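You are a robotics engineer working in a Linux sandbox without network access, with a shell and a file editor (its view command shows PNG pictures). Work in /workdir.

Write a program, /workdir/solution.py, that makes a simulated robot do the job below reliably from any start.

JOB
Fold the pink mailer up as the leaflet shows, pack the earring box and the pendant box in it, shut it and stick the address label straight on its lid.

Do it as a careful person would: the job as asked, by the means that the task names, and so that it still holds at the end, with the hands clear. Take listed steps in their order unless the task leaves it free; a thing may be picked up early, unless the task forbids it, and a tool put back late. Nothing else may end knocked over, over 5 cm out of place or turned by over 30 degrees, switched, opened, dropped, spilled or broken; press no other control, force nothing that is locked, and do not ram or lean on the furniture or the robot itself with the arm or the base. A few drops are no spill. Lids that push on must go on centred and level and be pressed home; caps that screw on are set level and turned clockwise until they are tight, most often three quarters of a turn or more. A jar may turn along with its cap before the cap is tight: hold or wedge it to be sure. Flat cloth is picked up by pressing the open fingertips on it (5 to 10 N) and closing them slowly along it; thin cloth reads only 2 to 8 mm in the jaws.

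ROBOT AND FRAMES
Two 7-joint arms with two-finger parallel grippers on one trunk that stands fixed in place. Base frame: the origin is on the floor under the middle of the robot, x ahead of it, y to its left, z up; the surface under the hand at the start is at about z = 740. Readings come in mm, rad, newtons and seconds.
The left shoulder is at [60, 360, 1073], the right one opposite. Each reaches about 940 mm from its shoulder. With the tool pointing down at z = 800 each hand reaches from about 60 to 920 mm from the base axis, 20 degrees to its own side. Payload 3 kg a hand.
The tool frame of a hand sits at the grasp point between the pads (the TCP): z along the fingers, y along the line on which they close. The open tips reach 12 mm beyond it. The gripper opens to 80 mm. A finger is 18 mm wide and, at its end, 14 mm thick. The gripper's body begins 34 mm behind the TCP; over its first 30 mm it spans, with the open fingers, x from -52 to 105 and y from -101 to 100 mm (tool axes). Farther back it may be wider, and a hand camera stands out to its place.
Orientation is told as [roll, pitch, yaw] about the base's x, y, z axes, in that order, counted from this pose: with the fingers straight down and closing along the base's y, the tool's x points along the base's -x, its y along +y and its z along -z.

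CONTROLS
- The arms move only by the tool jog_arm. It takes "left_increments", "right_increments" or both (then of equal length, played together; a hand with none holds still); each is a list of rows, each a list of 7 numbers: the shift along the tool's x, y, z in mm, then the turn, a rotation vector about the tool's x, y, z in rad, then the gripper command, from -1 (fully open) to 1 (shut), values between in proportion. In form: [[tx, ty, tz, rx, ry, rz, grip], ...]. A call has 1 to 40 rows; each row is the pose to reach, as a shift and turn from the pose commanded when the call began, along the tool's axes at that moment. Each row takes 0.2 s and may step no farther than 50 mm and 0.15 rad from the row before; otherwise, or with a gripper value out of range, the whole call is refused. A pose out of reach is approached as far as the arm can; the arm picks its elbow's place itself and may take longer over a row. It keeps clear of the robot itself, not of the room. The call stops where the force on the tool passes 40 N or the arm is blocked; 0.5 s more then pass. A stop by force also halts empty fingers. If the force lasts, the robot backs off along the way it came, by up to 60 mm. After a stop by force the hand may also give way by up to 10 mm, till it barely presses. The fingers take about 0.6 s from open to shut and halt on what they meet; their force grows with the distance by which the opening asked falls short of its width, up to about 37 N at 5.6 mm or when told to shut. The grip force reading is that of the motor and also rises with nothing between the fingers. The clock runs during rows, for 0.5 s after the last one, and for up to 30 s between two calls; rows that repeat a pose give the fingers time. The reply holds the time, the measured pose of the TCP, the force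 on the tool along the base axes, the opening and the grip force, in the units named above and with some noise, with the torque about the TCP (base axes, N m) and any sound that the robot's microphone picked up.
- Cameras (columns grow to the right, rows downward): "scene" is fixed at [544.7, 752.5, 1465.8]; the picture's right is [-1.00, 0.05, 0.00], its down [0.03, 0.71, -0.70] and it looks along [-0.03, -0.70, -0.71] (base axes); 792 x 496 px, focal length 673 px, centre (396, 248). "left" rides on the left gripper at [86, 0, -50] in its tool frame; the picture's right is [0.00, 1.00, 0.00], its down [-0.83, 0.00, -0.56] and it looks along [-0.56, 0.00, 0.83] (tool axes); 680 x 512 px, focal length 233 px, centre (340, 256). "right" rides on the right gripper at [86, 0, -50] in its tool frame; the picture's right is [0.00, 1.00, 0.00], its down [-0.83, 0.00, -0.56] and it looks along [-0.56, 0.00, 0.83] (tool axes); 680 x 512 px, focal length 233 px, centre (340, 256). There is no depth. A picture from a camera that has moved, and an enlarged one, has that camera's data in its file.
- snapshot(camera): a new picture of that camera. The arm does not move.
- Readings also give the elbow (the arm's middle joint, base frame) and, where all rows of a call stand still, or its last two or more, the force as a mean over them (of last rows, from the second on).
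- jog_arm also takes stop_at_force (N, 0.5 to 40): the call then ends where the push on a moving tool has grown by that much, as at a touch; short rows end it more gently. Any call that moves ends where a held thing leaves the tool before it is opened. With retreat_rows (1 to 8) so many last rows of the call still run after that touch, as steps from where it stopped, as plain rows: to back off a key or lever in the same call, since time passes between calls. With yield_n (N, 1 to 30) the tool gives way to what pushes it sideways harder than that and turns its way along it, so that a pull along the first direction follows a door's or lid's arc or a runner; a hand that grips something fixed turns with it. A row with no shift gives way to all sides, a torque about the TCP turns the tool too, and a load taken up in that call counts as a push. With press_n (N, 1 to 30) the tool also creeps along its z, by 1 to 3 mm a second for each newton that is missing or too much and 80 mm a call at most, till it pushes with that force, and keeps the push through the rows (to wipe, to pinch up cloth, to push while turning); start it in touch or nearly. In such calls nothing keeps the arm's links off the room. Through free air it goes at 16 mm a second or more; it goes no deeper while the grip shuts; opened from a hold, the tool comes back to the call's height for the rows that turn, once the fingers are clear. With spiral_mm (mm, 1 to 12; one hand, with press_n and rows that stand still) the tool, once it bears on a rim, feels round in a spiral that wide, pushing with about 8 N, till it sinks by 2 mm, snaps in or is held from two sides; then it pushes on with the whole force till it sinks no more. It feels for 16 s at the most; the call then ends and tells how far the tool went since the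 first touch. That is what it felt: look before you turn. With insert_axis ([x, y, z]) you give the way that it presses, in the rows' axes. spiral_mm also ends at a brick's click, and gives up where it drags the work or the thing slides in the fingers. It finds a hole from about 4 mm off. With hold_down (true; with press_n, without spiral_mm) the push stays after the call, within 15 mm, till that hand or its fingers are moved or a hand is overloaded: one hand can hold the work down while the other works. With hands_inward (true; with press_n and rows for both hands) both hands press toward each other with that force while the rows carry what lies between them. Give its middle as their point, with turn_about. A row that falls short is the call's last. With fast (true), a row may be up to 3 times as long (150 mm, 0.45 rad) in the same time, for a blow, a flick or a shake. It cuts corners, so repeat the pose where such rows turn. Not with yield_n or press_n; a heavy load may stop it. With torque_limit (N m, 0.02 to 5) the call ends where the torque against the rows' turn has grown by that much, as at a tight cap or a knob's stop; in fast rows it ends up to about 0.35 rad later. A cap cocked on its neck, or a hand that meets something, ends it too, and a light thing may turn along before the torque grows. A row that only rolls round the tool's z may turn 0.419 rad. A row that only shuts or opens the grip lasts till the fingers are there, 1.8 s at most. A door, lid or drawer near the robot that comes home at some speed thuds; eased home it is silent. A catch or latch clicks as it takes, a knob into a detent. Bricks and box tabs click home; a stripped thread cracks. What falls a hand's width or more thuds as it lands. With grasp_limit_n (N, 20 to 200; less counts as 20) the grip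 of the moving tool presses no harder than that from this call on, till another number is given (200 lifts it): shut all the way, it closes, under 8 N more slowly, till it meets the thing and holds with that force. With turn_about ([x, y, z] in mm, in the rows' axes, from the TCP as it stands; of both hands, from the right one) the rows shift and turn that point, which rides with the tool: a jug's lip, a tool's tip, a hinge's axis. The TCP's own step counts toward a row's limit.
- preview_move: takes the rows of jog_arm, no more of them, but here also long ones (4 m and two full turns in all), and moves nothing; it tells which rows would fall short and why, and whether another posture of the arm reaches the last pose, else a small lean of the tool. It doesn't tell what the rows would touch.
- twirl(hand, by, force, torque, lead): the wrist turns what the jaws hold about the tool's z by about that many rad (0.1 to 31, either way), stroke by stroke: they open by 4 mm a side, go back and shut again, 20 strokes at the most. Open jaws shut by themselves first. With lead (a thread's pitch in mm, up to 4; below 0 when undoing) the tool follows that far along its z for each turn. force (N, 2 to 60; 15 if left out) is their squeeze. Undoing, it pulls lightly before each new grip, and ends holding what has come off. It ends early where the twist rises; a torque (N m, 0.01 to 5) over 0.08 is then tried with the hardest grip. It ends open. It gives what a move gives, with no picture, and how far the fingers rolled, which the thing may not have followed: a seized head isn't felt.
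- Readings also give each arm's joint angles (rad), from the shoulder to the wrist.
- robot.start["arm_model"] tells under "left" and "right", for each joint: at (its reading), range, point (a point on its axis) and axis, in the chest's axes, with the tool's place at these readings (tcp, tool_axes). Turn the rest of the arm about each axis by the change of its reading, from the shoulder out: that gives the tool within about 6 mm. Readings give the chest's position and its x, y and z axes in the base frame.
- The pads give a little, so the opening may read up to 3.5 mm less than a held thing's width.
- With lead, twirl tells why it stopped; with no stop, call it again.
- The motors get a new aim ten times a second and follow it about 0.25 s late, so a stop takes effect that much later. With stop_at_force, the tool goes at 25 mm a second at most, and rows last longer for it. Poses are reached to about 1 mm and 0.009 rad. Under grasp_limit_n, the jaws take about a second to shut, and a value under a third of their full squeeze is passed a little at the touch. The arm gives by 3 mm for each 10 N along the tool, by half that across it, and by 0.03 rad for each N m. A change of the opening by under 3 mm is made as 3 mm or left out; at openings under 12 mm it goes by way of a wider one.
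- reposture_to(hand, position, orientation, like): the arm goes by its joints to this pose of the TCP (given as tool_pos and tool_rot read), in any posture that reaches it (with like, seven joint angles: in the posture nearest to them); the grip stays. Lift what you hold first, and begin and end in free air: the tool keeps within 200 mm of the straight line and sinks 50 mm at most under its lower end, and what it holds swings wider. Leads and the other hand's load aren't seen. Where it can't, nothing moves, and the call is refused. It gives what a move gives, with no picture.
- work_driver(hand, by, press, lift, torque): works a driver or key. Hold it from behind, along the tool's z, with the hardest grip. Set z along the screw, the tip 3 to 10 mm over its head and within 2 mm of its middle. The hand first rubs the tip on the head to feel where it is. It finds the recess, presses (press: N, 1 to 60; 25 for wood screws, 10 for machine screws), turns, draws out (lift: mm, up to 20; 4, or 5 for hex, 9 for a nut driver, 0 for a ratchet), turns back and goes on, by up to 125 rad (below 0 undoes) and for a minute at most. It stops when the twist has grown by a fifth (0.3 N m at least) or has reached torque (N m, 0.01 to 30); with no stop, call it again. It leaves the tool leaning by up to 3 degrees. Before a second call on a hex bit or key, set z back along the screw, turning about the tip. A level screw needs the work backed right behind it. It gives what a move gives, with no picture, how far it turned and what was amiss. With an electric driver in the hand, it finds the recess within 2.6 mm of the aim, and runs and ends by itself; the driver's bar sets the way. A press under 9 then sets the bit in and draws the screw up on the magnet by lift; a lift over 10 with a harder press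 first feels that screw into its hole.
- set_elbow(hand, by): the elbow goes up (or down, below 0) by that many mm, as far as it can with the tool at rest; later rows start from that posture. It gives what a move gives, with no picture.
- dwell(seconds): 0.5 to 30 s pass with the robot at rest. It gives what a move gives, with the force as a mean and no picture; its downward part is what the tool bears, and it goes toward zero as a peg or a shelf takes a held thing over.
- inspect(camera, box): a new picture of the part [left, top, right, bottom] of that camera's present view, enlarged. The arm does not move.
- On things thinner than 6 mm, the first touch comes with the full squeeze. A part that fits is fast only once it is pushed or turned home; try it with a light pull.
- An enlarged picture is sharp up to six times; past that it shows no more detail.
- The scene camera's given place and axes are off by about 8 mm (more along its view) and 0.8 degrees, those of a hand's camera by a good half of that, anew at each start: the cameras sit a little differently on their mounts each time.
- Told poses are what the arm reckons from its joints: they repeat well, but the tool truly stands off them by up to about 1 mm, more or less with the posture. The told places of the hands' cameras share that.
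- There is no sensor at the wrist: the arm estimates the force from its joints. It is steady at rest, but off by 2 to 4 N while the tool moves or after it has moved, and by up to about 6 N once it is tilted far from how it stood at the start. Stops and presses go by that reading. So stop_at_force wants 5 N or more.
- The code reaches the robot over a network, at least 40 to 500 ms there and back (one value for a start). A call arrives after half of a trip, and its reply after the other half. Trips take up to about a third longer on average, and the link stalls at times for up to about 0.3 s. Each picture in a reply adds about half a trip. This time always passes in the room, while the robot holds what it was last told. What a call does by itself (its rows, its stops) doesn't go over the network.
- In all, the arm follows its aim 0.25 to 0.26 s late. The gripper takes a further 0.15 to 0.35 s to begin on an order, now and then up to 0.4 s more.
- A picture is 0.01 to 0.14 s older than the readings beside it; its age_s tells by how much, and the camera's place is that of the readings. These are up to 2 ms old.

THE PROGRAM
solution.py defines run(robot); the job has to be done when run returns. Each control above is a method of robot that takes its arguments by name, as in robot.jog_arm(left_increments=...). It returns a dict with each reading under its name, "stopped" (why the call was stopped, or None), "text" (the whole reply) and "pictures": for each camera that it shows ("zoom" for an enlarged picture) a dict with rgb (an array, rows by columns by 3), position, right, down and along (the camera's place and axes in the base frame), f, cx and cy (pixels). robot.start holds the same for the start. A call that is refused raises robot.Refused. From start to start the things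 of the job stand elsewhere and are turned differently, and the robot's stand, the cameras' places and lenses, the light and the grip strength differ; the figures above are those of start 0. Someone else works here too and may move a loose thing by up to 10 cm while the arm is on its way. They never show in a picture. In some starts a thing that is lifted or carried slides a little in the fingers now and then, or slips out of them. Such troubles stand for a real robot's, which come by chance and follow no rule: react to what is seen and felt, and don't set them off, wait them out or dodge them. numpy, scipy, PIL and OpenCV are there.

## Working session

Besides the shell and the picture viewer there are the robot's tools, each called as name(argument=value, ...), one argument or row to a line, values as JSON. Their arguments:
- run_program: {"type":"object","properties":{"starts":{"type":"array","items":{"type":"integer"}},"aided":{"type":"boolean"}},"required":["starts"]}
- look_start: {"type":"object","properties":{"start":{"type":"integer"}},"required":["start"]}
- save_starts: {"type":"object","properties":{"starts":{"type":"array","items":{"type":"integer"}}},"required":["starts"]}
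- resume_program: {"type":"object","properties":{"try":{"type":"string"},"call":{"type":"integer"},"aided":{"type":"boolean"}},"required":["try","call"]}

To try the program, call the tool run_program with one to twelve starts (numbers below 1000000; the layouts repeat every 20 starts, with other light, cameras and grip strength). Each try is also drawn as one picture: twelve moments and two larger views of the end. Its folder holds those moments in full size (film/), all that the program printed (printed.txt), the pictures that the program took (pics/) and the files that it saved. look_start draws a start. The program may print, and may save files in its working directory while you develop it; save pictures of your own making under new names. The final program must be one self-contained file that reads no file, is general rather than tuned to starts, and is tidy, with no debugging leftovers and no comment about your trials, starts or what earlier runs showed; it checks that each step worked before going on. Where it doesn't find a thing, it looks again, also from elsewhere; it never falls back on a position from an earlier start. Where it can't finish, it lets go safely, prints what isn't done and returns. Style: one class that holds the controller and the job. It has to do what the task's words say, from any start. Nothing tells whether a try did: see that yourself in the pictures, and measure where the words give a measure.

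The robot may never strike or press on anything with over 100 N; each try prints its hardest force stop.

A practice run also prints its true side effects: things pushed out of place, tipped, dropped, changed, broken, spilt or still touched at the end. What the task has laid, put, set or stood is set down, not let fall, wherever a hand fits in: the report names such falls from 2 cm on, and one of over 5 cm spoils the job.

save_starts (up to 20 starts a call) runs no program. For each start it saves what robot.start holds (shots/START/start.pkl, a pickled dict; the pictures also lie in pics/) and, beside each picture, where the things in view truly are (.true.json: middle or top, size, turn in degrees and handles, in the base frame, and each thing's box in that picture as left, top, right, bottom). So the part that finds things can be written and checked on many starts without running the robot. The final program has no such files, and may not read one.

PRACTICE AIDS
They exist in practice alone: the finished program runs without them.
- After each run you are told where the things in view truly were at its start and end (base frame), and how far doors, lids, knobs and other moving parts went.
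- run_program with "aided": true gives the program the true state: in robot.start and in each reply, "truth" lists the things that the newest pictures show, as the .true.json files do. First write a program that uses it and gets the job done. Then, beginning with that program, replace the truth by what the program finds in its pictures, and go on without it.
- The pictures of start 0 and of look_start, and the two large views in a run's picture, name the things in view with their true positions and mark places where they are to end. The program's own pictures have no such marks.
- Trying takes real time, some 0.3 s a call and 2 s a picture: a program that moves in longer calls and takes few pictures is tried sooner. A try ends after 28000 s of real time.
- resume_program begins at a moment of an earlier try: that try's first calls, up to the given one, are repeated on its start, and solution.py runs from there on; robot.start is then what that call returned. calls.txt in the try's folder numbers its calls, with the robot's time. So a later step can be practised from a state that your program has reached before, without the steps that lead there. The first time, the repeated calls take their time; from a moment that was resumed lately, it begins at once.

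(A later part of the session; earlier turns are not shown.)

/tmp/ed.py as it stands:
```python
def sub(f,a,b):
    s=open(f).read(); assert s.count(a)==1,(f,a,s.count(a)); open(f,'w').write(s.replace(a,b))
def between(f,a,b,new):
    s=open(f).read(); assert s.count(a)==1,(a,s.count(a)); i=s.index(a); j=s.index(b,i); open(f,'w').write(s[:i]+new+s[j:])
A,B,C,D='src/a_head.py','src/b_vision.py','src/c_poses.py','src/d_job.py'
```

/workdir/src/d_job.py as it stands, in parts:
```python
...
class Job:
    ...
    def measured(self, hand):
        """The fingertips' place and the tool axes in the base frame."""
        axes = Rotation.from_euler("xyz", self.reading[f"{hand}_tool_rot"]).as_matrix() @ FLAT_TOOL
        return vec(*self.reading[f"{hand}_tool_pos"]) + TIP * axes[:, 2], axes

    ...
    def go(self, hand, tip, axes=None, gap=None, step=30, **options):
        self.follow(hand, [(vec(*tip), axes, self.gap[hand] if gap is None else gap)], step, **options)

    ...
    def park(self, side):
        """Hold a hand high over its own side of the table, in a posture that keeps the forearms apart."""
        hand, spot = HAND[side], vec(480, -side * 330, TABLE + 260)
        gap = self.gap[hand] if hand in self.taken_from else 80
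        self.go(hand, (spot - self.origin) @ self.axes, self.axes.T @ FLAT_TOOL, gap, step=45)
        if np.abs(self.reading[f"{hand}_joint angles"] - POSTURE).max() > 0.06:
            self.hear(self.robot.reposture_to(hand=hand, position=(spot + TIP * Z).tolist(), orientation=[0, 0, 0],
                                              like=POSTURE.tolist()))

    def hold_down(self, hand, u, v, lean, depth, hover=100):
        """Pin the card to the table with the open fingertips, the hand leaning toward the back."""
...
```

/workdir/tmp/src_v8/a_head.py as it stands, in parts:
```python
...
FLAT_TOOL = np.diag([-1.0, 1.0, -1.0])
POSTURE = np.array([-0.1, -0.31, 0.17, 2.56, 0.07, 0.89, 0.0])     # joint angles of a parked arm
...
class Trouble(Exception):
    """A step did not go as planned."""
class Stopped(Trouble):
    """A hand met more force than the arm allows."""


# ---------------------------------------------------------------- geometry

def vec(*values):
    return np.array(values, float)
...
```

```bash
cd /workdir && sed -e 's/  */ /g' -e 's/hand out of reach, approached as far as the arm can//' $(ls -d runs/*/ | sort | tail -1)log.txt | cut -c1-330
```

```text
RECOVER 249
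 m#253 let_go:694,recover:676,recover:1560,exp:1650 l[-79. -6.4 20.3] e[0.1 0.1 0. ] a0.0 F[ 0 -1 4] g38.2 oF[1 1 1] q4:0.69 
 m#254 let_go:696,recover:676,recover:1560,exp:1650 l[-79.1 -6.5 35.3] e[ -0.9 -1. -11.7] a0.7 F[1 0 1] g38.2 oF[0 1 2] q4:0.69 
 m#256 settle:797,let_go:697,recover:676,recover:1560,exp:1650 l[-79.6 -6.9 85.3] e[0.3 0.5 0.4] a0.3 F[ 0 0 -1] g38.2 oF[1 1 1] q4:0.65 
 m#256 let_go:697,recover:676,recover:1560,exp:1650 l[-79.6 -6.9 85.3] e[0.3 0.5 0.4] a0.3 F[ 0 0 -1] g38.2 oF[1 1 1] q4:0.65 
 m#257 let_go:694,recover:676,recover:1560,exp:1650 r[102.8 29. 41.3] e[-0.2 0. -0.7] a0.0 F[0 3 0] g26.1 oF[ 0 0 -1] q6:0.06 
 m#258 let_go:696,recover:676,recover:1560,exp:1650 r[109.1 22.1 53.1] e[0.4 0.1 0.1] a0.0 F[-1 2 -1] g26.1 oF[ 0 0 -1] q6:0.07 
 m#259 let_go:697,recover:676,recover:1560,exp:1650 r[130. -0.9 92.2] e[-0.1 -0.3 -0.4] a0.0 F[-1 1 -1] g26.1 oF[ 0 0 -1] q6:0.09 
 m#260 let_go:700,recover:676,recover:1560,exp:1650 l[-79.6 -6.9 93.3] e[0.4 0.4 0. ] a0.3 F[ 0 -1 -2] g38.2 oF[-1 1 -1] q4:0.65 
 m#261 let_go:700,recover:676,recover:1560,exp:1650 l[-79.6 -6.9 240. ] e[ 1.1 -0.2 0.6] a0.3 F[ 1 -1 0] g38.2 oF[ 0 1 -1] q4:0.71 
 m#262 park:827,let_go:702,recover:676,recover:1560,exp:1650 l[-302.1 17.3 260. ] e[ 0.6 -0.3 0.6] a0.4 F[1 0 1] g80.0 oF[ 0 1 -1] q4:0.48 
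 m#264 let_go:700,recover:676,recover:1560,exp:1650 r[130. -0.9 100.2] e[-0.1 0.3 -0.5] a0.1 F[1 2 0] g26.1 oF[0 1 0] q6:0.11 
 m#265 let_go:700,recover:676,recover:1560,exp:1650 r[130. -0.9 240. ] e[ 0.5 0.5 -0.5] a0.2 F[-1 2 0] g26.1 oF[-1 0 -1] q6:0.14 
 m#266 park:827,let_go:702,recover:676,recover:1560,exp:1650 r[178.4 -22.6 243.1] e[0. 0. 0.] a0.0 F[ 0 2 -1] g80.0 oF[0 0 0] q7:-0.01 right : row 3 (row 3: joint 6, 7 at its end (1 is at the shoulder); short by 26.0 mm and 0.122 rad)
 L#270 recover:681,recover:1560,exp:1650 r sh0.75 (513.0,30.9,-79.5)±0.2 err[ 0. -0.1 0.5] tilt0 b*=1±0/? bw*=44±0/? low*=79±3/? lwt*=55±8/42 liw*=20±9/69 rbe*=65±1/65
 L#270 recover:681,recover:1560,exp:1650 r sh0.81 (513.0,31.7,-79.7)±0.2 err[0. 0.7 0.3] tilt0 b*=-0±0/? bw*=46±0/? low*=49±0/? lwt*=56±5/42 liw*=55±5/69 rbe*=64±1/65
 m#271 take_back_ear:1138,lock_left_wall:1161,exp:1651 l[-240. 30. 160.] e[ 0.3 -0.2 0.5] a0.3 F[ 0 -1 0] g80.0 oF[0 2 0] q4:0.48 
 m#272 take_back_ear:1139,lock_left_wall:1161,exp:1651 r[179.5 -19.7 238.8] e[0. 0. 0.] a0.0 F[-1 2 -2] g29.6 oF[ 0 -1 0] q7:-0.01 right : row 1 (row 1: joint 6, 7 at its end (1 is at the shoulder); short by 18.0 mm and 0.087 rad)
Traceback (most recent call last):
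 File "solution.py", line 1602, in run
 try: exp(j) if 'exp' in globals() else j.run()
 ~~~^^^
 File "solution.py", line 1651, in exp
 action()
 ~~~~~~^^
 File "solution.py", line 1161, in lock_left_wall
 wall, ear = self.take_back_ear(EAR_TOP)
 ~~~~~~~~~~~~~~~~~~^^^^^^^^^
 File "solution.py", line 1139, in take_back_ear
 self.go(RIGHT, (130, 110, 135), DOWN, gap=30)
 ~~~~~~~^^^^^^^^^^^^^^^^^^^^^^^^^^^^^^^^^^^^^^
 File "solution.py", line 800, in go
 self.follow(hand, [(vec(*tip), axes, self.gap[hand] if gap is None else gap)], step, **options)
 ~~~~~~~~~~~^^^^^^^^^^^^^^^^^^^^^^^^^^^^^^^^^^^^^^^^^^^^^^^^^^^^^^^^^^^^^^^^^^^^^^^^^^^^^^^^^^^^
 File "solution.py", line 1574, in follow
 try: return Job.follow(s,hand,poses,step,**kw)
 ~~~~~~~~~~^^^^^^^^^^^^^^^^^^^^^^^^
 File "solution.py", line 758, in follow
 self.play(hand, targets[1:], **options)
 ~~~~~~~~~^^^^^^^^^^^^^^^^^^^^^^^^^^^^^^
 File "solution.py", line 786, in play
 raise Trouble(f"the {hand} hand falls {short[2]} mm short")
<run_path>.Trouble: the right hand falls 18.0 mm short

mounts {'left': array([-4.8, -1.3, 0.3, 0.2, 0.2, -0.6]), 'right': array([-0.2, -2.1, 0.6, -0.3, 0.5, 0.3])} t=544
```

```bash
cd /workdir && python3 - <<'EOF'
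exec(open('/tmp/ed.py').read())
sub(A,'''    """A hand met more force than the arm allows."""
''','''    """A hand met more force than the arm allows."""


class OutOfReach(Trouble):
    """An arm cannot follow a straight way in its present posture."""
''')
sub(D,'raise Trouble(f"the {hand} hand falls','raise OutOfReach(f"the {hand} hand falls')
sub(D,'''        self.go(hand, (spot - self.origin) @ self.axes, self.axes.T @ FLAT_TOOL, gap, step=45)
''','''        with suppress(OutOfReach):
            self.go(hand, (spot - self.origin) @ self.axes, self.axes.T @ FLAT_TOOL, gap, step=45)
''')
sub(D,'''                                              like=POSTURE.tolist()))
''','''                                              like=POSTURE.tolist()))
            self.aim[hand] = self.measured(hand) if self.reading["stopped"] else (spot, FLAT_TOOL)
''')
EOF
sed -i 's/^    action()$/    action()\n    for st in Job.steps(s)[10:13]: s.attempt(*st)/' /tmp/x.py; ./mk2 x 118_4006 9
```

```text
resume 118_start4006 call 204
```

resume_program(
  try="117_start4006",
  call=249,
  aided=true,
)

```text
start 4006: the program ran to its end; ended at 724 s after 120 calls; force stops 0; side effects: none; picture: runs/128_start4006/film.png
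truly, at the start (base frame, mm): pink mailer middle [486.0, 5.0, 741.0], turned -65.0 degrees; earring box middle [491.0, 308.0, 760.0], turned -66.0 degrees; pink mailer inside top [490.0, 6.0, 743.0], turned -65.0 degrees; pendant box middle [591.0, 353.0, 760.0], turned -66.0 degrees; address label middle [487.0, -319.0, 815.0], turned -79.0 degrees; pink mailer right inner wall middle [562.0, -160.0, 741.0], turned to 0.0 degrees (shut 90.0, open 0.0); pink mailer right wall top middle [548.0, -130.0, 741.0], turned to 0.0 degrees (shut 90.0, open 0.0); label feeder middle [529.0, -311.0, 777.0], turned -79.0 degrees; pink mailer right outer wall middle [534.0, -99.0, 741.0], turned to -0.0 degrees (shut 90.0, open 0.0); order board middle [546.0, 332.0, 745.0], turned -66.0 degrees; pink mailer right front ear middle [454.0, -124.0, 741.0], turned to -0.0 degrees (shut 90.0, open 0.0); pink mailer right back ear middle [605.0, -55.0, 741.0], turned to 0.0 degrees (shut 90.0, open 0.0); pink mailer right lid wing middle [678.0, -11.0, 741.0], turned to 0.0 degrees (shut 90.0, open 0.0); pink mailer front wall middle [409.0, -31.0, 741.0], turned to 0.0 degrees (shut 90.0, open 0.0); pink mailer left lid wing middle [599.0, 160.0, 741.0], turned to 0.0 degrees (shut 90.0, open 0.0); pink mailer back wall middle [563.0, 40.0, 741.0], turned to -0.0 degrees (shut 90.0, open 0.0)
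truly, at the end (base frame, mm): pink mailer middle [519.0, 31.0, 741.0], turned -90.0 degrees; earring box middle [491.0, 308.0, 760.0], turned -66.0 degrees; pink mailer inside top [523.0, 31.0, 743.0], turned -90.0 degrees; pendant box middle [591.0, 353.0, 760.0], turned -66.0 degrees; address label middle [487.0, -319.0, 815.0], turned -79.0 degrees; pink mailer left wall top middle [518.0, 111.0, 803.0], turned to 83.2 degrees (shut 90.0, open 0.0); pink mailer left front ear middle [488.0, 111.0, 771.0], turned to 89.5 degrees (shut 90.0, open 0.0); pink mailer left lid wing middle [574.0, 125.0, 855.0], turned to -0.9 degrees (shut 90.0, open 0.0); pink mailer left outer wall middle [518.0, 114.0, 772.0], turned to 89.6 degrees (shut 90.0, open 0.0); pink mailer left inner wall middle [519.0, 107.0, 773.0], turned to 96.1 degrees (shut 90.0, open 0.0); pink mailer front wall middle [464.0, 31.0, 772.0], turned to 89.1 degrees (shut 90.0, open 0.0); pink mailer lid middle [574.0, 31.0, 855.0], turned to -0.0 degrees (shut 90.0, open 0.0); pink mailer tuck flap middle [575.0, 31.0, 934.0], turned to 0.0 degrees (shut 90.0, open 0.0); pink mailer back wall middle [573.0, 31.0, 772.0], turned to 89.5 degrees (shut 90.0, open 0.0); pink mailer right wall top middle [519.0, -49.0, 803.0], turned to 89.0 degrees (shut 90.0, open 0.0); pink mailer right inner wall middle [519.0, -45.0, 773.0], turned to 90.3 degrees (shut 90.0, open 0.0)
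truly, parts that move: pink mailer right inner wall turns from 90 (shut) to 0 (open) degrees: 0 at the start, 0 to 100.3 on the way, 90.3 at the end; pink mailer right wall top turns from 90 (shut) to 0 (open) degrees: 0 at the start, -0.1 to 98.9 on the way, 89 at the end; pink mailer right outer wall turns from 90 (shut) to 0 (open) degrees: -0 at the start, -0 to 90.5 on the way, 89.5 at the end; pink mailer right front ear turns from 90 (shut) to 0 (open) degrees: -0 at the start, -0 to 90.2 on the way, 89.5 at the end; pink mailer right back ear turns from 90 (shut) to 0 (open) degrees: 0 at the start, 0 to 144.2 on the way, 89.5 at the end; pink mailer right lid wing turns from 90 (shut) to 0 (open) degrees: 0 at the start, 0 to 0.8 on the way, 0.8 at the end; pink mailer front wall turns from 90 (shut) to 0 (open) degrees: 0 at the start, 0 to 89.1 on the way, 89.1 at the end; pink mailer left lid wing turns from 90 (shut) to 0 (open) degrees: 0 at the start, -1 to 0.1 on the way, -0.9 at the end
```

```bash
cd /workdir && sed -e 's/  */ /g' -e 's/hand out of reach, approached as far as the arm can//' -e 's/,exp:[0-9]*//' $(ls -d runs/*/ | sort | tail -1)log.txt | awk 'NR>13' | awk '/=== 10/{f=1} !f || !/^ m#/' | cut -c1-230
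```

```text
 m#266 park:832,let_go:706,recover:680,recover:1566 r[178.5 -22.3 243.1] e[0. 0. 0.] a0.0 F[ 1 1 -2] g80.0 oF[-1 0 0] q7:-0.01 right : row 3 (row 3: joint 6, 7 at its end (1 is at the shoulder); short by 26.0 mm and 0.122 rad)
 L#271 recover:685,recover:1566 r sh0.94 (512.5,31.6,-79.5)±0.2 err[-0.5 0.6 0.5] tilt0 b*=-1±0/? bw*=46±0/? low*=49±0/50 lwt*=46±8/42 liw*=19±10/69 rbe*=65±0/?
 L#271 recover:685,recover:1566 r sh0.93 (512.5,31.6,-79.5)±0.2 err[-0.5 0.6 0.5] tilt0 b*=-0±0/? bw*=46±0/? low*=49±0/50 lwt*=42±7/42 liw*=19±10/69 rbe*=65±1/?
 m#272 take_back_ear:1144,lock_left_wall:1167 l[-240. 30. 160.] e[ 0.4 -0.5 0. ] a0.2 F[ 0 -1 0] g80.0 oF[-1 0 -1] q4:0.47 
 m#273 take_back_ear:1145,lock_left_wall:1167 r[130. 110. 135.] e[-0.7 0. 0.7] a0.2 F[-2 0 0] g29.6 oF[ 0 -2 0] q2:1.18 
 L#275 take_back_ear:1146,lock_left_wall:1167 r sh0.91 (512.3,31.7,-79.5)±0.3 err[-0.7 0.7 0.5] tilt0 liw=19±3/69
 m#276 take_back_ear:1148,lock_left_wall:1167 r[110.8 69.4 106.5] e[-0. 0. 0.] a0.3 F[ 0 2 -1] g29.6 oF[ 0 -1 1] q2:1.12 
 m#277 take_back_ear:1149,lock_left_wall:1167 r[95. 59.6 49.4] e[-0.2 0.1 -0.3] a0.2 F[-1 0 2] g29.6 oF[ 1 -2 1] q2:1.02 
 m#278 pinch:814,take_back_ear:1150,lock_left_wall:1167 r[95. 59.6 49.4] e[-0.4 0.1 -0.1] a0.2 F[-1 0 1] g2.3 oF[ 0 -2 1] q2:1.02 
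 m#279 haul:854,lock_left_wall:1169 r[98. 61.4 49.6] e[ 0.1 0.1 -0.1] a0.1 F[-3 2 0] g2.3 oF[ 0 -2 1] q2:1.03 
 m#280 lock_left_wall:1170 r[103.4 28.4 38.5] e[ 0.2 -0.4 0.6] a0.2 F[0 1 3] g2.3 oF[ 1 -1 1] q6:0.15 
 m#281 lock_left_wall:1172 l[-170. -10. 140.] e[ 0.1 -0.3 0.6] a0.3 F[-2 -1 0] g80.0 oF[-1 2 0] q4:0.47 
 L#283 lock_left_wall:1173 l sh0.76 (516.2,27.5,-80.3)±0.3 err[ 1.2 -1.5 -0.3] tilt0 bw*=89±0/89 liw=19±3/69 rbe*=55±5/48
 m#284 push_wall:1110,lock_left_wall:1175 l[-98.5 -10. 65.8] e[-0.6 -0. 0.7] a0.2 F[ 0 -1 0] g80.0 oF[0 2 3] q4:0.58 
 m#285 push_wall:1111,lock_left_wall:1175 l[-95.5 -10. 55.8] e[-0.1 -0.4 -0.1] a0.2 F[ 0 -3 0] g80.0 oF[0 2 3] q6:0.56 
 m#286 push_wall:1113,lock_left_wall:1175 l[-48. -10. 71.8] e[-0.5 0.2 -0.2] a0.2 F[-1 -2 0] g80.0 oF[0 3 3] q6:0.60 
 m#287 push_wall:1114,lock_left_wall:1175 l[-70.5 -10. 26.5] e[ 0.1 -0.2 0.7] a0.3 F[-1 -2 1] g28.1 oF[-1 1 3] q4:0.66 
 m#288 squeeze_wall:1125,lock_left_wall:1176 l[-72. -8. 22.] e[ 0.4 -0. 0.2] a0.2 F[ 1 -2 0] g27.7 oF[-1 1 3] q4:0.72 
 m#289 squeeze_wall:1126,lock_left_wall:1176 l[-80. -8. 22.] e[0.3 0.2 0.3] a0.3 F[ 2 -1 0] g10.1 oF[-1 1 3] q4:0.71 
 m#290 squeeze_wall:1128,lock_left_wall:1176 l[-80. -8. 22.] e[-0. 0.9 0.4] a0.6 F[0 1 0] g9.4 oF[-1 0 3] q4:0.71 
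 m#292 squeeze_wall:1130,lock_left_wall:1176 l[-80. -8. 22.] e[0.1 0.8 0.5] a0.5 F[0 1 0] g9.4 oF[-1 0 3] q4:0.71 
 m#293 squeeze_wall:1131,lock_left_wall:1176 l[-80. -8. 22.] e[-0.3 -0.1 0.5] a0.4 F[0 1 0] g9.8 oF[-1 1 3] q4:0.70 
 m#294 press:821,squeeze_wall:1132,lock_left_wall:1176 l[-80. -8. 14.] e[-0.3 0.5 4.8] a0.6 F[-3 -1 12] g10.1 oF[-2 1 3] q4:0.71 
 HEARD 295 jog_arm heard: click, click
 m#295 squeeze_wall:1133,lock_left_wall:1176 l[-80. -8. 14.] e[-0.2 0.4 4.6] a0.5 F[-2 -2 11] g9.8 oF[-1 1 3] q4:0.71 heard: click, click
 m#296 squeeze_wall:1134,lock_left_wall:1176 l[-80. -8. 14.] e[-0.2 0.7 4.9] a0.6 F[ 1 -1 1] g25.4 oF[-1 0 4] q4:0.71 
 m#297 press:821,squeeze_wall:1135,lock_left_wall:1176 l[-80. -8. 10.] e[0.7 0.9 7.9] a0.6 F[-2 -3 18] g25.4 oF[0 1 3] q4:0.71 
 m#298 squeeze_wall:1137,lock_left_wall:1176 l[-80. -8. 18.] e[-0.2 -0.5 0.1] a0.2 F[1 0 1] g25.4 oF[0 0 3] q4:0.71 
 m#299 squeeze_wall:1137,lock_left_wall:1176 l[-80. -8. 150.] e[ 0.5 -0.2 -0.6] a0.1 F[-1 -1 -1] g25.4 oF[0 1 3] q4:0.66 
 m#300 lock_left_wall:1177 r[100.9 30.3 38.5] e[ 0.1 -0.5 0.6] a0.2 F[0 1 1] g30.4 oF[-1 -1 0] q6:0.14 
 m#301 lock_left_wall:1178 r[128.1 0.9 85.8] e[ 0.3 -0.3 0.2] a0.2 F[ 1 3 -1] g30.4 oF[-1 -2 0] q6:0.17 
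=== 10 turn the right back ear in again #301 t=604
 L#304 refold_back_ear:1202 r sh0.84 (513.7,26.7,-78.1)±0.2 err[ 0.7 0.7 -0.1] tilt0 lbe=86±3/90 lwt=91±2/86 liw=91±2/94 rbe*=65±0/?
 L#309 hold_left_wall:1185,carry:1194,refold_back_ear:1203 l sh0.89 (514.1,26.2,-77.8)±0.1 err[1.1 0.2 0.2] tilt0 lbe=86±3/90 lwt=91±3/86 liw=91±3/94
 L#319 refold_back_ear:1205 r sh0.87 (459.5,80.8,-105.0)±0.3 err[0.5 0.8 0. ] tilt0 lbe=86±3/90 lwt=91±3/85 liw=91±3/95
 L#328 refold_back_ear:1215 r sh0.90 (458.8,81.6,-105.1)±0.3 err[ 0.8 0.6 -0.1] tilt0 lbe=86±3/90 lwt=91±3/85 liw=91±3/95 rbe*=85±1/?
=== 11 lock the right wall #328 t=651
 L#332 lock_right_wall:1221 r sh0.92 (457.8,83.1,-105.0)±0.2 err[0.8 1.1 0. ] tilt0 lbe=86±3/90 lwt=91±3/85 liw=91±3/95
 L#342 curl_wall:1079,lock_right_wall:1223 r sh0.88 (459.3,83.6,-105.3)±0.3 err[ 1.3 1.6 -0.3] tilt0 lwt=91±3/85 liw=91±3/95 rwt*=22±5/23 riw*=3±5/3
 STOP 348 jog_arm stopped in row 6 (right hand): the held thing left the tool; the commanded pose is now the measured one | follow:1580,squeeze_wall:1126,lock_right_wall:1227,attempt:671
 HEARD 348 jog_arm heard: click, click
=== 12 set the tray square #359 t=709
 L#369 set_square:1236 l sh0.91 (519.3,30.8,-90.1)±0.2 err[ 0.3 -0.2 -0.1] tilt0 fw*=88±0/89 bw*=88±1/90 l*=2±1/-0 lwt=91±3/83 liw=91±3/96 rwt=93±2/89
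mounts {'left': array([-4.8, -1.3, 0.3, 0.2, 0.2, -0.6]), 'right': array([-0.2, -2.1, 0.6, -0.3, 0.5, 0.3])} t=724
```

```bash
cd /workdir && ./mk2 128_4006 12; grep -c . runs/128_start4006/calls.txt; sed -n '357,360p' runs/128_start4006/calls.txt
```

```text
resume 128_start4006 call 359
369
357 706.5 s jog_arm
358 707.5 s jog_arm
359 709.1 s jog_arm
360 711.1 s jog_arm
```

resume_program(
  try="128_start4006",
  call=359,
  aided=true,
)

```text
start 4006: the program ran to its end; ended at 1088 s after 209 calls; force stops 0; side effects: none; picture: runs/129_start4006/film.png
truly, at the start (base frame, mm): pink mailer middle [486.0, 5.0, 741.0], turned -65.0 degrees; earring box middle [491.0, 308.0, 760.0], turned -66.0 degrees; pink mailer inside top [490.0, 6.0, 743.0], turned -65.0 degrees; pendant box middle [591.0, 353.0, 760.0], turned -66.0 degrees; address label middle [487.0, -319.0, 815.0], turned -79.0 degrees; pink mailer right inner wall middle [562.0, -160.0, 741.0], turned to 0.0 degrees (shut 90.0, open 0.0); pink mailer right wall top middle [548.0, -130.0, 741.0], turned to 0.0 degrees (shut 90.0, open 0.0); label feeder middle [529.0, -311.0, 777.0], turned -79.0 degrees; pink mailer right outer wall middle [534.0, -99.0, 741.0], turned to -0.0 degrees (shut 90.0, open 0.0); order board middle [546.0, 332.0, 745.0], turned -66.0 degrees; pink mailer right front ear middle [454.0, -124.0, 741.0], turned to -0.0 degrees (shut 90.0, open 0.0); pink mailer right back ear middle [605.0, -55.0, 741.0], turned to 0.0 degrees (shut 90.0, open 0.0); pink mailer right lid wing middle [678.0, -11.0, 741.0], turned to 0.0 degrees (shut 90.0, open 0.0); pink mailer front wall middle [409.0, -31.0, 741.0], turned to 0.0 degrees (shut 90.0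, open 0.0); pink mailer left lid wing middle [599.0, 160.0, 741.0], turned to 0.0 degrees (shut 90.0, open 0.0); pink mailer back wall middle [563.0, 40.0, 741.0], turned to -0.0 degrees (shut 90.0, open 0.0)
truly, at the end (base frame, mm): address label middle [518.0, 14.0, 802.0], turned -90.0 degrees; label feeder middle [529.0, -311.0, 777.0], turned -79.0 degrees; order board middle [546.0, 332.0, 745.0], turned -66.0 degrees; pink mailer left wall top middle [520.0, 114.0, 803.0], turned to 83.2 degrees (shut 90.0, open 0.0); pink mailer left outer wall middle [520.0, 118.0, 772.0], turned to 89.6 degrees (shut 90.0, open 0.0); pink mailer left inner wall middle [520.0, 111.0, 773.0], turned to 96.1 degrees (shut 90.0, open 0.0); pink mailer left lid wing middle [521.0, 106.0, 778.0], turned to 90.7 degrees (shut 90.0, open 0.0); pink mailer right wall top middle [521.0, -46.0, 803.0], turned to 89.0 degrees (shut 90.0, open 0.0); pink mailer lid middle [521.0, 34.0, 800.0], turned to 91.5 degrees (shut 90.0, open 0.0); pink mailer right outer wall middle [521.0, -49.0, 772.0], turned to 89.5 degrees (shut 90.0, open 0.0); pink mailer right inner wall middle [521.0, -42.0, 773.0], turned to 90.3 degrees (shut 90.0, open 0.0); pink mailer right lid wing middle [522.0, -37.0, 778.0], turned to 91.2 degrees (shut 90.0, open 0.0); pink mailer front wall middle [466.0, 34.0, 772.0], turned to 89.4 degrees (shut 90.0, open 0.0); pink mailer tuck flap middle [469.0, 34.0, 771.0], turned to 88.1 degrees (shut 90.0, open 0.0); pink mailer back wall middle [574.0, 35.0, 772.0], turned to 91.0 degrees (shut 90.0, open 0.0); black jar lid middle [660.0, 590.0, 747.0], turned 90.0 degrees
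truly, parts that move: pink mailer right inner wall turns from 90 (shut) to 0 (open) degrees: 0 at the start, 0 to 100.3 on the way, 90.3 at the end; pink mailer right wall top turns from 90 (shut) to 0 (open) degrees: 0 at the start, -0.1 to 98.9 on the way, 89 at the end; pink mailer right outer wall turns from 90 (shut) to 0 (open) degrees: -0 at the start, -0 to 90.5 on the way, 89.5 at the end; pink mailer right front ear turns from 90 (shut) to 0 (open) degrees: -0 at the start, -0 to 90.2 on the way, 89.5 at the end; pink mailer right back ear turns from 90 (shut) to 0 (open) degrees: 0 at the start, 0 to 144.2 on the way, 89.5 at the end; pink mailer right lid wing turns from 90 (shut) to 0 (open) degrees: 0 at the start, 0 to 155.1 on the way, 91.2 at the end; pink mailer front wall turns from 90 (shut) to 0 (open) degrees: 0 at the start, 0 to 89.5 on the way, 89.4 at the end; pink mailer left lid wing turns from 90 (shut) to 0 (open) degrees: 0 at the start, -1 to 154.2 on the way, 90.7 at the end
The mailer is folded, packed, shut and labelled.
```

```bash
cd /workdir && sed -n '/def fetch_fallen/,$p' src/d_job.py; awk 'length>120' src/[a-d]_*.py; ./mk2 final && cp solution.py tmp/final_v5.py && cp -r src tmp/src_v9 && python3 -m pyflakes solution.py 2>&1 | head; sed -n 1,36p solution.py
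```

```text
    def fetch_fallen(self, box, u):
        """Pack a box from wherever it has come to lie; returns its state in the tray."""
        self.park(1)
        for _ in range(4):
            box, state = self.find_fallen(box)
            if abs(state["base"]) > 30:
                self.lay_flat(box, state)
            elif (np.abs(self.local(state)) < (65, 45, 38)).all():
                if box["colour"] == "cream":
                    print(f"The {box['name']} lies in the mailer with its underside up.")
                return state
            else:
                self.pick_fallen(box, state, -18, max(7, state["z"] - TABLE - 5))
                self.put_in(box, u)
        raise Trouble(f"the {box['name']} does not lie in the mailer")

    def pack(self, box):
        """Put a box in the tray, beside the other one."""
        u = 25 if not self.packed else np.clip(self.packed[0] - 49 * np.sign(self.packed[0]), -32, 32)
        state = None
        if not self.failures:
            self.pick_off_board(box)
            self.put_in(box, u)
            state = self.seen_packed(box, u)
        self.packed.append(self.local(state or self.fetch_fallen(box, u))[0])
        self.follow(LEFT, [(vec(u - 20, -50, max(130, self.tip(LEFT)[2])), DOWN), (vec(-190, -60, 130), None)])

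    # ---- shutting

    def fold_wing(self, side):
        hand = HAND[side]
        tip, axes, gap = wing_push(side, 0)
        self.follow(hand, [(tip + (side * 50, 20, 65), axes, gap), (tip + 12 * Y, axes)])
        self.go(hand, tip, step=3)
        self.follow(hand, [wing_push(side, a) for a in span(5, 161, 5)])
        self.wait(6)
        self.follow(hand, [wing_push(side, a) for a in span(150, 80, 10)])
        self.shift(hand, vec(side * 80, 0, 60))

    def check_flaps(self, side):
        """Look down on the upright lid, so that its wings stand out against the table."""
        self.go(LEFT, (-230, -10, 200), SIDE_VIEW, gap=80)
        self.go(RIGHT, (0, 10, 260), DOWN, gap=80)
        self.look(RIGHT, {part(side, "lid wing"): 92, "tuck flap": 58})
        self.require(part(side, "lid wing"), 84)

    def fold_tuck_and_wing(self):
        for side in HAND:
            self.park(side)
        self.go(LEFT, (-170, -60, 130), DOWN)
        self.look(LEFT)
        self.follow(LEFT, [(vec(-230, -10, 210), DOWN), (*lid_corner_pinch(70), 30)])
        self.follow(LEFT, [lid_corner_pinch()], step=10)
        self.pinch(LEFT)
        tip, axes, gap = tuck_push(0)
        self.follow(RIGHT, [(vec(260, 60, 260), axes, gap), (tip + (0, 15, 50), axes), (tip + 12 * Y, axes)])
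        self.go(RIGHT, tip, step=3)
        self.follow(RIGHT, [tuck_push(a) for a in span(4, 116, 4)])
        self.wait(6)
        self.follow(RIGHT, [tuck_push(a) for a in span(110, 50, 8)])
        self.go(RIGHT, (200, 60, 260))
        self.fold_wing(1)
        self.go(RIGHT, (200, 10, 260), DOWN)
        self.grip(LEFT, 30)
        self.follow(LEFT, [lid_corner_pinch(70)], step=15)
        self.check_flaps(1)
        self.require("tuck flap", 48)

    def fold_left_wing(self):
        self.go(RIGHT, (20, -30, 260), tool(-Z, X), gap=40)
        self.go(LEFT, (-230, -10, 200), SIDE_VIEW)
        self.look(LEFT, {"tuck flap": 58})
        tuck = self.angle("tuck flap") - 2
        self.follow(RIGHT, [tuck_pinch(tuck, 60)])
        self.follow(RIGHT, [tuck_pinch(tuck)], step=10)
        self.pinch(RIGHT)
        self.shift(RIGHT, -3 * Z, step=1)
        self.fold_wing(-1)
        self.shift(RIGHT, 3 * Z, step=1)
        self.grip(RIGHT, 40)
        self.follow(RIGHT, [tuck_pinch(tuck, 50)], step=10)
        self.go(RIGHT, (20, -30, 260), tool(-Z, X))
        self.check_flaps(-1)

    def swing_lid(self):
        """Straddle the lid's front crease, fold the tuck flap under and lead it in behind the front wall.

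        On a half-shut lid the push on the flap is level, so the left hand backs the tray up.
        """
        lid = max(0, self.angle("lid")) if self.failures else 0     # it stands upright till it is first swung
        tuck = self.angle("tuck flap")
        lean, tucked = min(lid, 35), min(lid + 6, 56)
        tip, axes, gap = lid_straddle(lid, tuck - 15, lean)
        self.follow(RIGHT, [(tip + 40 * upright(lean), axes, gap), (tip, axes)], step=20)
        backing = [(tip, turn(X, -33) @ tool(-Z, Y)) for tip in vec((-160, 130, 200), (-20, 120, 120), (-20, 74, 44))]
        if lid > 40:
            self.follow(LEFT, backing)
            self.go(LEFT, (-20, 64, 44), step=3)
        self.follow(RIGHT, [lid_straddle(np.interp(a, [60, 80], [lid, tucked]), a, lean)
                            for a in span(tuck - 12, 90, 3.3)]
                    + [lid_straddle(tucked, *key) for key in np.linspace((90, lean), (115, tucked - 33), 10)[1:]]
                    + [lid_straddle(a, 115, a - 33) for a in span(tucked + 2, 68, 2)])
        if lid > 40:
            self.follow(LEFT, backing[::-1])
        self.follow(RIGHT, [lid_straddle(a, 115, lean, True) for a, lean in np.linspace((68, 35), (72, 0), 10)]
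                    + [lid_straddle(a, 115, 0, True) for a in span(72, 91, 1.5)])
        self.wait(3)
        self.rise(RIGHT, 90)

    def shut_lid(self):
        self.go(LEFT, (-230, -10, 200), SIDE_VIEW, gap=80)
        self.go(RIGHT, (0, 0, 260), tool(-Z, X))
        if self.angle("lid") < 70:
            self.look(LEFT, {"tuck flap": 58})
            self.swing_lid()
        self.mailer.update({"lid": 90, "tuck flap": 92, "left lid wing": 92, "right lid wing": 92})
        self.go(RIGHT, (0, -35, 105), gap=0)
        self.go(RIGHT, (0, -35, 67), step=6)
        self.go(RIGHT, (0, -35, 57), step=1)
        self.rise(RIGHT, 200)
        self.park(1)
        self.go(LEFT, (-170, -20, 110), SIDE_VIEW, gap=80)
        self.look(LEFT, {"lid": 90})
        self.require("lid", 86)
        self.go(LEFT, (-200, 0, 250), DOWN)
        self.park(-1)

    # ---- the label

    def peel_label(self):
        """Pinch the end of the label that stands out of the feeder and draw it up and off."""
        pinch = vec(-8, -27, FEEDER_HEIGHT + 7)
        outside = pinch + 70 * LABEL_AWAY
        state = self.close_in(RIGHT, LABEL, FEEDER_HEIGHT, [(520, -320, 240), (600, -300, 280), (450, -400, 280)],
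                              [[(vec(0, 30, 170), DOWN, 80)],
                               [(outside + 60 * Z, LABEL_AXES, 40), (outside - 8 * Z, LABEL_AXES)]])
        self.go(RIGHT, pinch, LABEL_AXES, step=8)
        self.grip(RIGHT, 0)
        self.taken_from[RIGHT] = state, pinch + 30 * Z, LABEL_AXES
        self.shift(RIGHT, vec(0, 8, 56), step=2)
        self.shift(RIGHT, 30 * Z, step=5)

    def label_slip(self):
        """How the label lies in the right hand's pinch, as the left camera sees it."""
        tip, axes = self.measured(RIGHT)
        axes = axes @ LABEL_AXES.T @ LABEL_TILT
        for aside in (0, 25, -50):
            self.shift(LEFT, aside * X)
            view = seen_in(self.view(LEFT), tip + axes @ LABEL_HOLD, axes)
            slip = locate(view, LOOSE_LABEL, dict(x=0, y=0, z=0, yaw=0), 25, base=3)
            if slip:
                return slip
        del self.taken_from[RIGHT]
        raise Trouble("the label is not seen in the hand")

    def stick_label(self):
        """Touch the label's free end to the lid, bend it down, pin it with the left hand and let go of it."""
        self.work_on(self.mailer)
        self.go(LEFT, (-60, 130, 230), tool(-Z, Y), gap=80, step=45)
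        if RIGHT not in self.taken_from:
            self.peel_label()
        self.work_on(self.mailer)
        self.go(LEFT, (LABEL_PLACE, 90, 200))
        self.look(LEFT)
        self.follow(RIGHT, [(vec(LABEL_PLACE - 8, -7, z), LABEL_AXES) for z in (170, 130)], step=20)
        self.look(LEFT)
        slip = self.label_slip()
        path = [label_pinch(vec(LABEL_PLACE - 8, v, z), slip)
                for v, z in ((-7, 125), (-7, 112), (-15, 102), (-20.5, 93), (-24, 85), (-25.5, 79.5))]
        self.follow(RIGHT, path, step=2)
        axes = turn(X, -26) @ tool(-Z, Y)
        self.follow(LEFT, [(vec(LABEL_PLACE, 80, 150), axes, 0), (vec(LABEL_PLACE, 60, 130), axes),
                           (vec(LABEL_PLACE, 23, 74), axes)])
        self.press(LEFT, (LABEL_PLACE, 23, 62.5))
        self.follow(RIGHT, [(self.tip(RIGHT) + (0, 3.2, 3.8), None, 16)] * 3)
        del self.taken_from[RIGHT]
        self.shift(RIGHT, vec(-8, -28, 0), step=1.5)
        self.shift(RIGHT, vec(-10, -20, 15), step=5)
        self.go(RIGHT, (0, -120, 200))
        self.go(LEFT, (LABEL_PLACE, 23, 80), step=5)
        self.go(LEFT, (-100, 100, 170))
        self.go(RIGHT, (150, -60, 240))
        self.park(1)

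    def press_label(self):
        self.go(LEFT, (LABEL_PLACE, 40, 170), tool(-Z, Y), gap=80)
        self.look(LEFT)
        for v in (12, -4, -18, -31):
            self.go(LEFT, (LABEL_PLACE, v, 80), tool(-Z, Y), gap=0)
            self.go(LEFT, (LABEL_PLACE, v, 67), step=5)
            self.press(LEFT, (LABEL_PLACE, v, 58))
            self.go(LEFT, (LABEL_PLACE, v, 80), step=8)
        self.go(LEFT, (LABEL_PLACE, 40, 170), gap=80)
        self.look(LEFT)
        label = self.find(LEFT, LOOSE_LABEL, self.state_at((LABEL_PLACE, 0, LID_HEIGHT)), 40)
        self.park(-1)
        if label is None or abs(label["yaw"] - self.mailer["yaw"]) > 8:
            raise Trouble("the label is not seen straight on the lid")


def run(robot):
    Job(robot).run()
python3.13: No module named pyflakes
"""Fold the pink mailer, pack the two jewellery boxes, shut it and stick the label on.

Work is planned in the frame of the thing at hand: u to its right, v to its back and z up from
the table, in mm and degrees.  A pose is (fingertip, tool axes) or (fingertip, tool axes, opening).
Things are found by fitting their outlines to the hand cameras' pictures.
"""
import re
from contextlib import suppress
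from functools import partial

import cv2
import numpy as np
from scipy.spatial.transform import Rotation

LEFT, RIGHT = "left", "right"
HAND = {-1: LEFT, 1: RIGHT}
X, Y, Z = np.eye(3)
TABLE = 740.0
TIP = 12.0                      # the fingertips' reach beyond the TCP
FACING = -90.0                  # yaw of a thing whose front faces the robot
FLAT_TOOL = np.diag([-1.0, 1.0, -1.0])
POSTURE = np.array([-0.1, -0.31, 0.17, 2.56, 0.07, 0.89, 0.0])     # joint angles of a parked arm
LOWEST_YAW = {LEFT: -262.0, RIGHT: -88.0}   # each wrist reaches one full turn from here


class Trouble(Exception):
    """A step did not go as planned."""


class Stopped(Trouble):
    """A hand met more force than the arm allows."""


class OutOfReach(Trouble):
    """An arm cannot follow a straight way in its present posture."""
```

run_program(
  starts=[4010,4011,4012,4013,4014,4015,4016,4017,4018,4019],
  aided=false,
)

```text
start 4010: the program ran to its end; ended at 1004 s after 504 calls; force stops 0; side effects: none; picture: runs/130_start4010/film.png
truly, at the start (base frame, mm): pink mailer middle [487.0, -14.0, 741.0], turned -85.0 degrees; earring box middle [506.0, 305.0, 760.0], turned -78.0 degrees; pink mailer inside top [491.0, -14.0, 743.0], turned -85.0 degrees; pendant box middle [613.0, 329.0, 760.0], turned -78.0 degrees; address label middle [524.0, -294.0, 815.0], turned -103.0 degrees; order board middle [564.0, 318.0, 745.0], turned -78.0 degrees; pink mailer left inner wall middle [472.0, 166.0, 741.0], turned to 0.0 degrees (shut 90.0, open 0.0); pink mailer left wall top middle [475.0, 133.0, 741.0], turned to 0.0 degrees (shut 90.0, open 0.0); label feeder middle [566.0, -303.0, 777.0], turned -103.0 degrees; pink mailer left outer wall middle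 [478.0, 100.0, 741.0], turned to -0.0 degrees (shut 90.0, open 0.0); pink mailer right inner wall middle [502.0, -195.0, 741.0], turned to 0.0 degrees (shut 90.0, open 0.0); pink mailer right wall top middle [500.0, -161.0, 741.0], turned to 0.0 degrees (shut 90.0, open 0.0); pink mailer right outer wall middle [497.0, -128.0, 741.0], turned to -0.0 degrees (shut 90.0, open 0.0); pink mailer left front ear middle [396.0, 82.0, 741.0], turned to -0.0 degrees (shut 90.0, open 0.0); pink mailer left back ear middle [562.0, 96.0, 741.0], turned to 0.0 degrees (shut 90.0, open 0.0); pink mailer right back ear middle [579.0, -111.0, 741.0], turned to 0.0 degrees (shut 90.0, open 0.0)
truly, at the end (base frame, mm): address label middle [521.0, 9.0, 802.0], turned -90.0 degrees; label feeder middle [566.0, -303.0, 777.0], turned -103.0 degrees; order board middle [564.0, 318.0, 745.0], turned -78.0 degrees; pink mailer left wall top middle [524.0, 111.0, 803.0], turned to 88.1 degrees (shut 90.0, open 0.0); pink mailer left outer wall middle [524.0, 115.0, 772.0], turned to 89.5 degrees (shut 90.0, open 0.0); pink mailer left inner wall middle [524.0, 107.0, 773.0], turned to 91.2 degrees (shut 90.0, open 0.0); pink mailer right wall top middle [523.0, -49.0, 803.0], turned to 88.1 degrees (shut 90.0, open 0.0); pink mailer right outer wall middle [523.0, -52.0, 772.0], turned to 89.5 degrees (shut 90.0, open 0.0); pink mailer lid middle [524.0, 31.0, 800.0], turned to 91.5 degrees (shut 90.0, open 0.0); pink mailer right inner wall middle [523.0, -45.0, 773.0], turned to 91.3 degrees (shut 90.0, open 0.0); pink mailer right lid wing middle [524.0, -41.0, 778.0], turned to 90.8 degrees (shut 90.0, open 0.0); pink mailer front wall middle [469.0, 32.0, 772.0], turned to 89.4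 degrees (shut 90.0, open 0.0); pink mailer tuck flap middle [472.0, 32.0, 771.0], turned to 88.1 degrees (shut 90.0, open 0.0); pink mailer back wall middle [577.0, 31.0, 772.0], turned to 91.0 degrees (shut 90.0, open 0.0); black jar lid middle [660.0, 590.0, 747.0], turned 90.0 degrees
truly, parts that move: pink mailer left inner wall turns from 90 (shut) to 0 (open) degrees: 0 at the start, 0 to 108.7 on the way, 91.2 at the end; pink mailer left wall top turns from 90 (shut) to 0 (open) degrees: 0 at the start, -0.1 to 98.1 on the way, 88.1 at the end; pink mailer left outer wall turns from 90 (shut) to 0 (open) degrees: -0 at the start, -0 to 90.4 on the way, 89.5 at the end; pink mailer right inner wall turns from 90 (shut) to 0 (open) degrees: 0 at the start, 0 to 107.8 on the way, 91.3 at the end; pink mailer right wall top turns from 90 (shut) to 0 (open) degrees: 0 at the start, -0.2 to 98.7 on the way, 88.1 at the end; pink mailer right outer wall turns from 90 (shut) to 0 (open) degrees: -0 at the start, -0 to 90.5 on the way, 89.5 at the end; pink mailer left front ear turns from 90 (shut) to 0 (open) degrees: -0 at the start, -31.9 to 146.1 on the way, 89.5 at the end; pink mailer left back ear turns from 90 (shut) to 0 (open) degrees: 0 at the start, 0 to 150.2 on the way, 89.5 at the end
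The mailer is folded, packed, shut and labelled.

start 4011: the program ran to its end; ended at 955 s after 501 calls; force stops 0; side effects: none; picture: runs/130_start4011/film.png
truly, at the start (base frame, mm): pink mailer middle [511.0, 27.0, 741.0], turned -109.0 degrees; earring box middle [455.0, 313.0, 760.0], turned -75.0 degrees; pink mailer inside top [514.0, 26.0, 743.0], turned -109.0 degrees; pendant box middle [561.0, 342.0, 760.0], turned -75.0 degrees; address label middle [541.0, -343.0, 815.0], turned -75.0 degrees; order board middle [513.0, 329.0, 745.0], turned -75.0 degrees; pink mailer left inner wall middle [569.0, 199.0, 741.0], turned to 0.0 degrees (shut 90.0, open 0.0); pink mailer left wall top middle [558.0, 167.0, 741.0], turned to 0.0 degrees (shut 90.0, open 0.0); pink mailer left outer wall middle [547.0, 135.0, 741.0], turned to -0.0 degrees (shut 90.0, open 0.0); pink mailer left front ear middle [465.0, 152.0, 741.0], turned to -0.0 degrees (shut 90.0, open 0.0); label feeder middle [582.0, -332.0, 777.0], turned -75.0 degrees; pink mailer left back ear middle [623.0, 99.0, 741.0], turned to 0.0 degrees (shut 90.0, open 0.0); pink mailer right lid wing middle [639.0, -116.0, 741.0], turned to 0.0 degrees (shut 90.0, open 0.0); pink mailer right back ear middle [556.0, -98.0, 741.0], turned to 0.0 degrees (shut 90.0, open 0.0); pink mailer front wall middle [431.0, 55.0, 741.0], turned to 0.0 degrees (shut 90.0, open 0.0); pink mailer left lid wing middle [700.0, 62.0, 741.0], turned to 0.0 degrees (shut 90.0, open 0.0)
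truly, at the end (base frame, mm): address label middle [517.0, 12.0, 802.0], turned -90.0 degrees; label feeder middle [582.0, -332.0, 777.0], turned -75.0 degrees; order board middle [513.0, 329.0, 745.0], turned -75.0 degrees; pink mailer left wall top middle [520.0, 113.0, 803.0], turned to 87.4 degrees (shut 90.0, open 0.0); pink mailer left outer wall middle [520.0, 116.0, 772.0], turned to 89.6 degrees (shut 90.0, open 0.0); pink mailer left inner wall middle [520.0, 109.0, 773.0], turned to 92.0 degrees (shut 90.0, open 0.0); pink mailer left lid wing middle [521.0, 103.0, 778.0], turned to 95.1 degrees (shut 90.0, open 0.0); pink mailer right wall top middle [519.0, -47.0, 803.0], turned to 88.9 degrees (shut 90.0, open 0.0); pink mailer lid middle [520.0, 33.0, 800.0], turned to 91.5 degrees (shut 90.0, open 0.0); pink mailer right outer wall middle [519.0, -51.0, 772.0], turned to 89.5 degrees (shut 90.0, open 0.0); pink mailer right inner wall middle [519.0, -43.0, 773.0], turned to 90.4 degrees (shut 90.0, open 0.0); pink mailer right lid wing middle [520.0, -38.0, 778.0], turned to 91.6 degrees (shut 90.0, open 0.0); pink mailer front wall middle [465.0, 33.0, 772.0], turned to 89.4 degrees (shut 90.0, open 0.0); pink mailer tuck flap middle [468.0, 33.0, 771.0], turned to 88.1 degrees (shut 90.0, open 0.0); pink mailer back wall middle [573.0, 33.0, 772.0], turned to 91.0 degrees (shut 90.0, open 0.0); black jar lid middle [660.0, 590.0, 747.0], turned 90.0 degrees
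truly, parts that move: pink mailer left inner wall turns from 90 (shut) to 0 (open) degrees: 0 at the start, 0 to 110.2 on the way, 92 at the end; pink mailer left wall top turns from 90 (shut) to 0 (open) degrees: 0 at the start, -0.1 to 98.9 on the way, 87.4 at the end; pink mailer left outer wall turns from 90 (shut) to 0 (open) degrees: -0 at the start, -0 to 90.4 on the way, 89.6 at the end; pink mailer left front ear turns from 90 (shut) to 0 (open) degrees: -0 at the start, -38.3 to 146.2 on the way, 89.5 at the end; pink mailer left back ear turns from 90 (shut) to 0 (open) degrees: 0 at the start, 0 to 148.7 on the way, 89.5 at the end; pink mailer right lid wing turns from 90 (shut) to 0 (open) degrees: 0 at the start, 0 to 155.7 on the way, 91.6 at the end; pink mailer right back ear turns from 90 (shut) to 0 (open) degrees: 0 at the start, 0 to 146.1 on the way, 89.5 at the end; pink mailer front wall turns from 90 (shut) to 0 (open) degrees: 0 at the start, 0 to 149.4 on the way, 89.4 at the end
The mailer is folded, packed, shut and labelled.

start 4012: the program ran to its end; ended at 1084 s after 498 calls; force stops 0; side effects: none; picture: runs/130_start4012/film.png
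truly, at the start (base frame, mm): pink mailer middle [473.0, -28.0, 741.0], turned -69.0 degrees; earring box middle [534.0, 352.0, 760.0], turned -114.0 degrees; pink mailer inside top [477.0, -26.0, 743.0], turned -69.0 degrees; pendant box middle [635.0, 307.0, 760.0], turned -114.0 degrees; address label middle [558.0, -312.0, 815.0], turned -65.0 degrees; label feeder middle [597.0, -294.0, 777.0], turned -65.0 degrees; pink mailer left inner wall middle [408.0, 141.0, 741.0], turned to 0.0 degrees (shut 90.0, open 0.0); pink mailer right inner wall middle [538.0, -197.0, 741.0], turned to 0.0 degrees (shut 90.0, open 0.0); pink mailer right wall top middle [526.0, -166.0, 741.0], turned to 0.0 degrees (shut 90.0, open 0.0); pink mailer left wall top middle [420.0, 110.0, 741.0], turned to 0.0 degrees (shut 90.0, open 0.0); pink mailer right outer wall middle [514.0, -134.0, 741.0], turned to -0.0 degrees (shut 90.0, open 0.0); pink mailer right back ear middle [588.0, -95.0, 741.0], turned to 0.0 degrees (shut 90.0, open 0.0); pink mailer left back ear middle [513.0, 99.0, 741.0], turned to 0.0 degrees (shut 90.0, open 0.0); pink mailer left outer wall middle [432.0, 79.0, 741.0], turned to -0.0 degrees (shut 90.0, open 0.0); order board middle [589.0, 327.0, 745.0], turned -114.0 degrees; pink mailer left lid wing middle [595.0, 121.0, 741.0], turned to 0.0 degrees (shut 90.0, open 0.0)
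truly, at the end (base frame, mm): address label middle [516.0, 11.0, 802.0], turned -90.0 degrees; label feeder middle [597.0, -294.0, 777.0], turned -65.0 degrees; order board middle [589.0, 327.0, 745.0], turned -114.0 degrees; pink mailer left wall top middle [520.0, 112.0, 803.0], turned to 89.1 degrees (shut 90.0, open 0.0); pink mailer left outer wall middle [520.0, 116.0, 772.0], turned to 89.5 degrees (shut 90.0, open 0.0); pink mailer left inner wall middle [520.0, 109.0, 773.0], turned to 90.2 degrees (shut 90.0, open 0.0); pink mailer left lid wing middle [521.0, 103.0, 778.0], turned to 93.3 degrees (shut 90.0, open 0.0); pink mailer right wall top middle [519.0, -48.0, 803.0], turned to 88.3 degrees (shut 90.0, open 0.0); pink mailer lid middle [520.0, 32.0, 800.0], turned to 91.5 degrees (shut 90.0, open 0.0); pink mailer right outer wall middle [519.0, -51.0, 772.0], turned to 89.5 degrees (shut 90.0, open 0.0); pink mailer right inner wall middle [519.0, -44.0, 773.0], turned to 91.0 degrees (shut 90.0, open 0.0); pink mailer right lid wing middle [520.0, -39.0, 778.0], turned to 92.2 degrees (shut 90.0, open 0.0); pink mailer front wall middle [465.0, 33.0, 772.0], turned to 89.4 degrees (shut 90.0, open 0.0); pink mailer back wall middle [573.0, 32.0, 772.0], turned to 91.0 degrees (shut 90.0, open 0.0); black jar lid middle [660.0, 590.0, 747.0], turned 90.0 degrees
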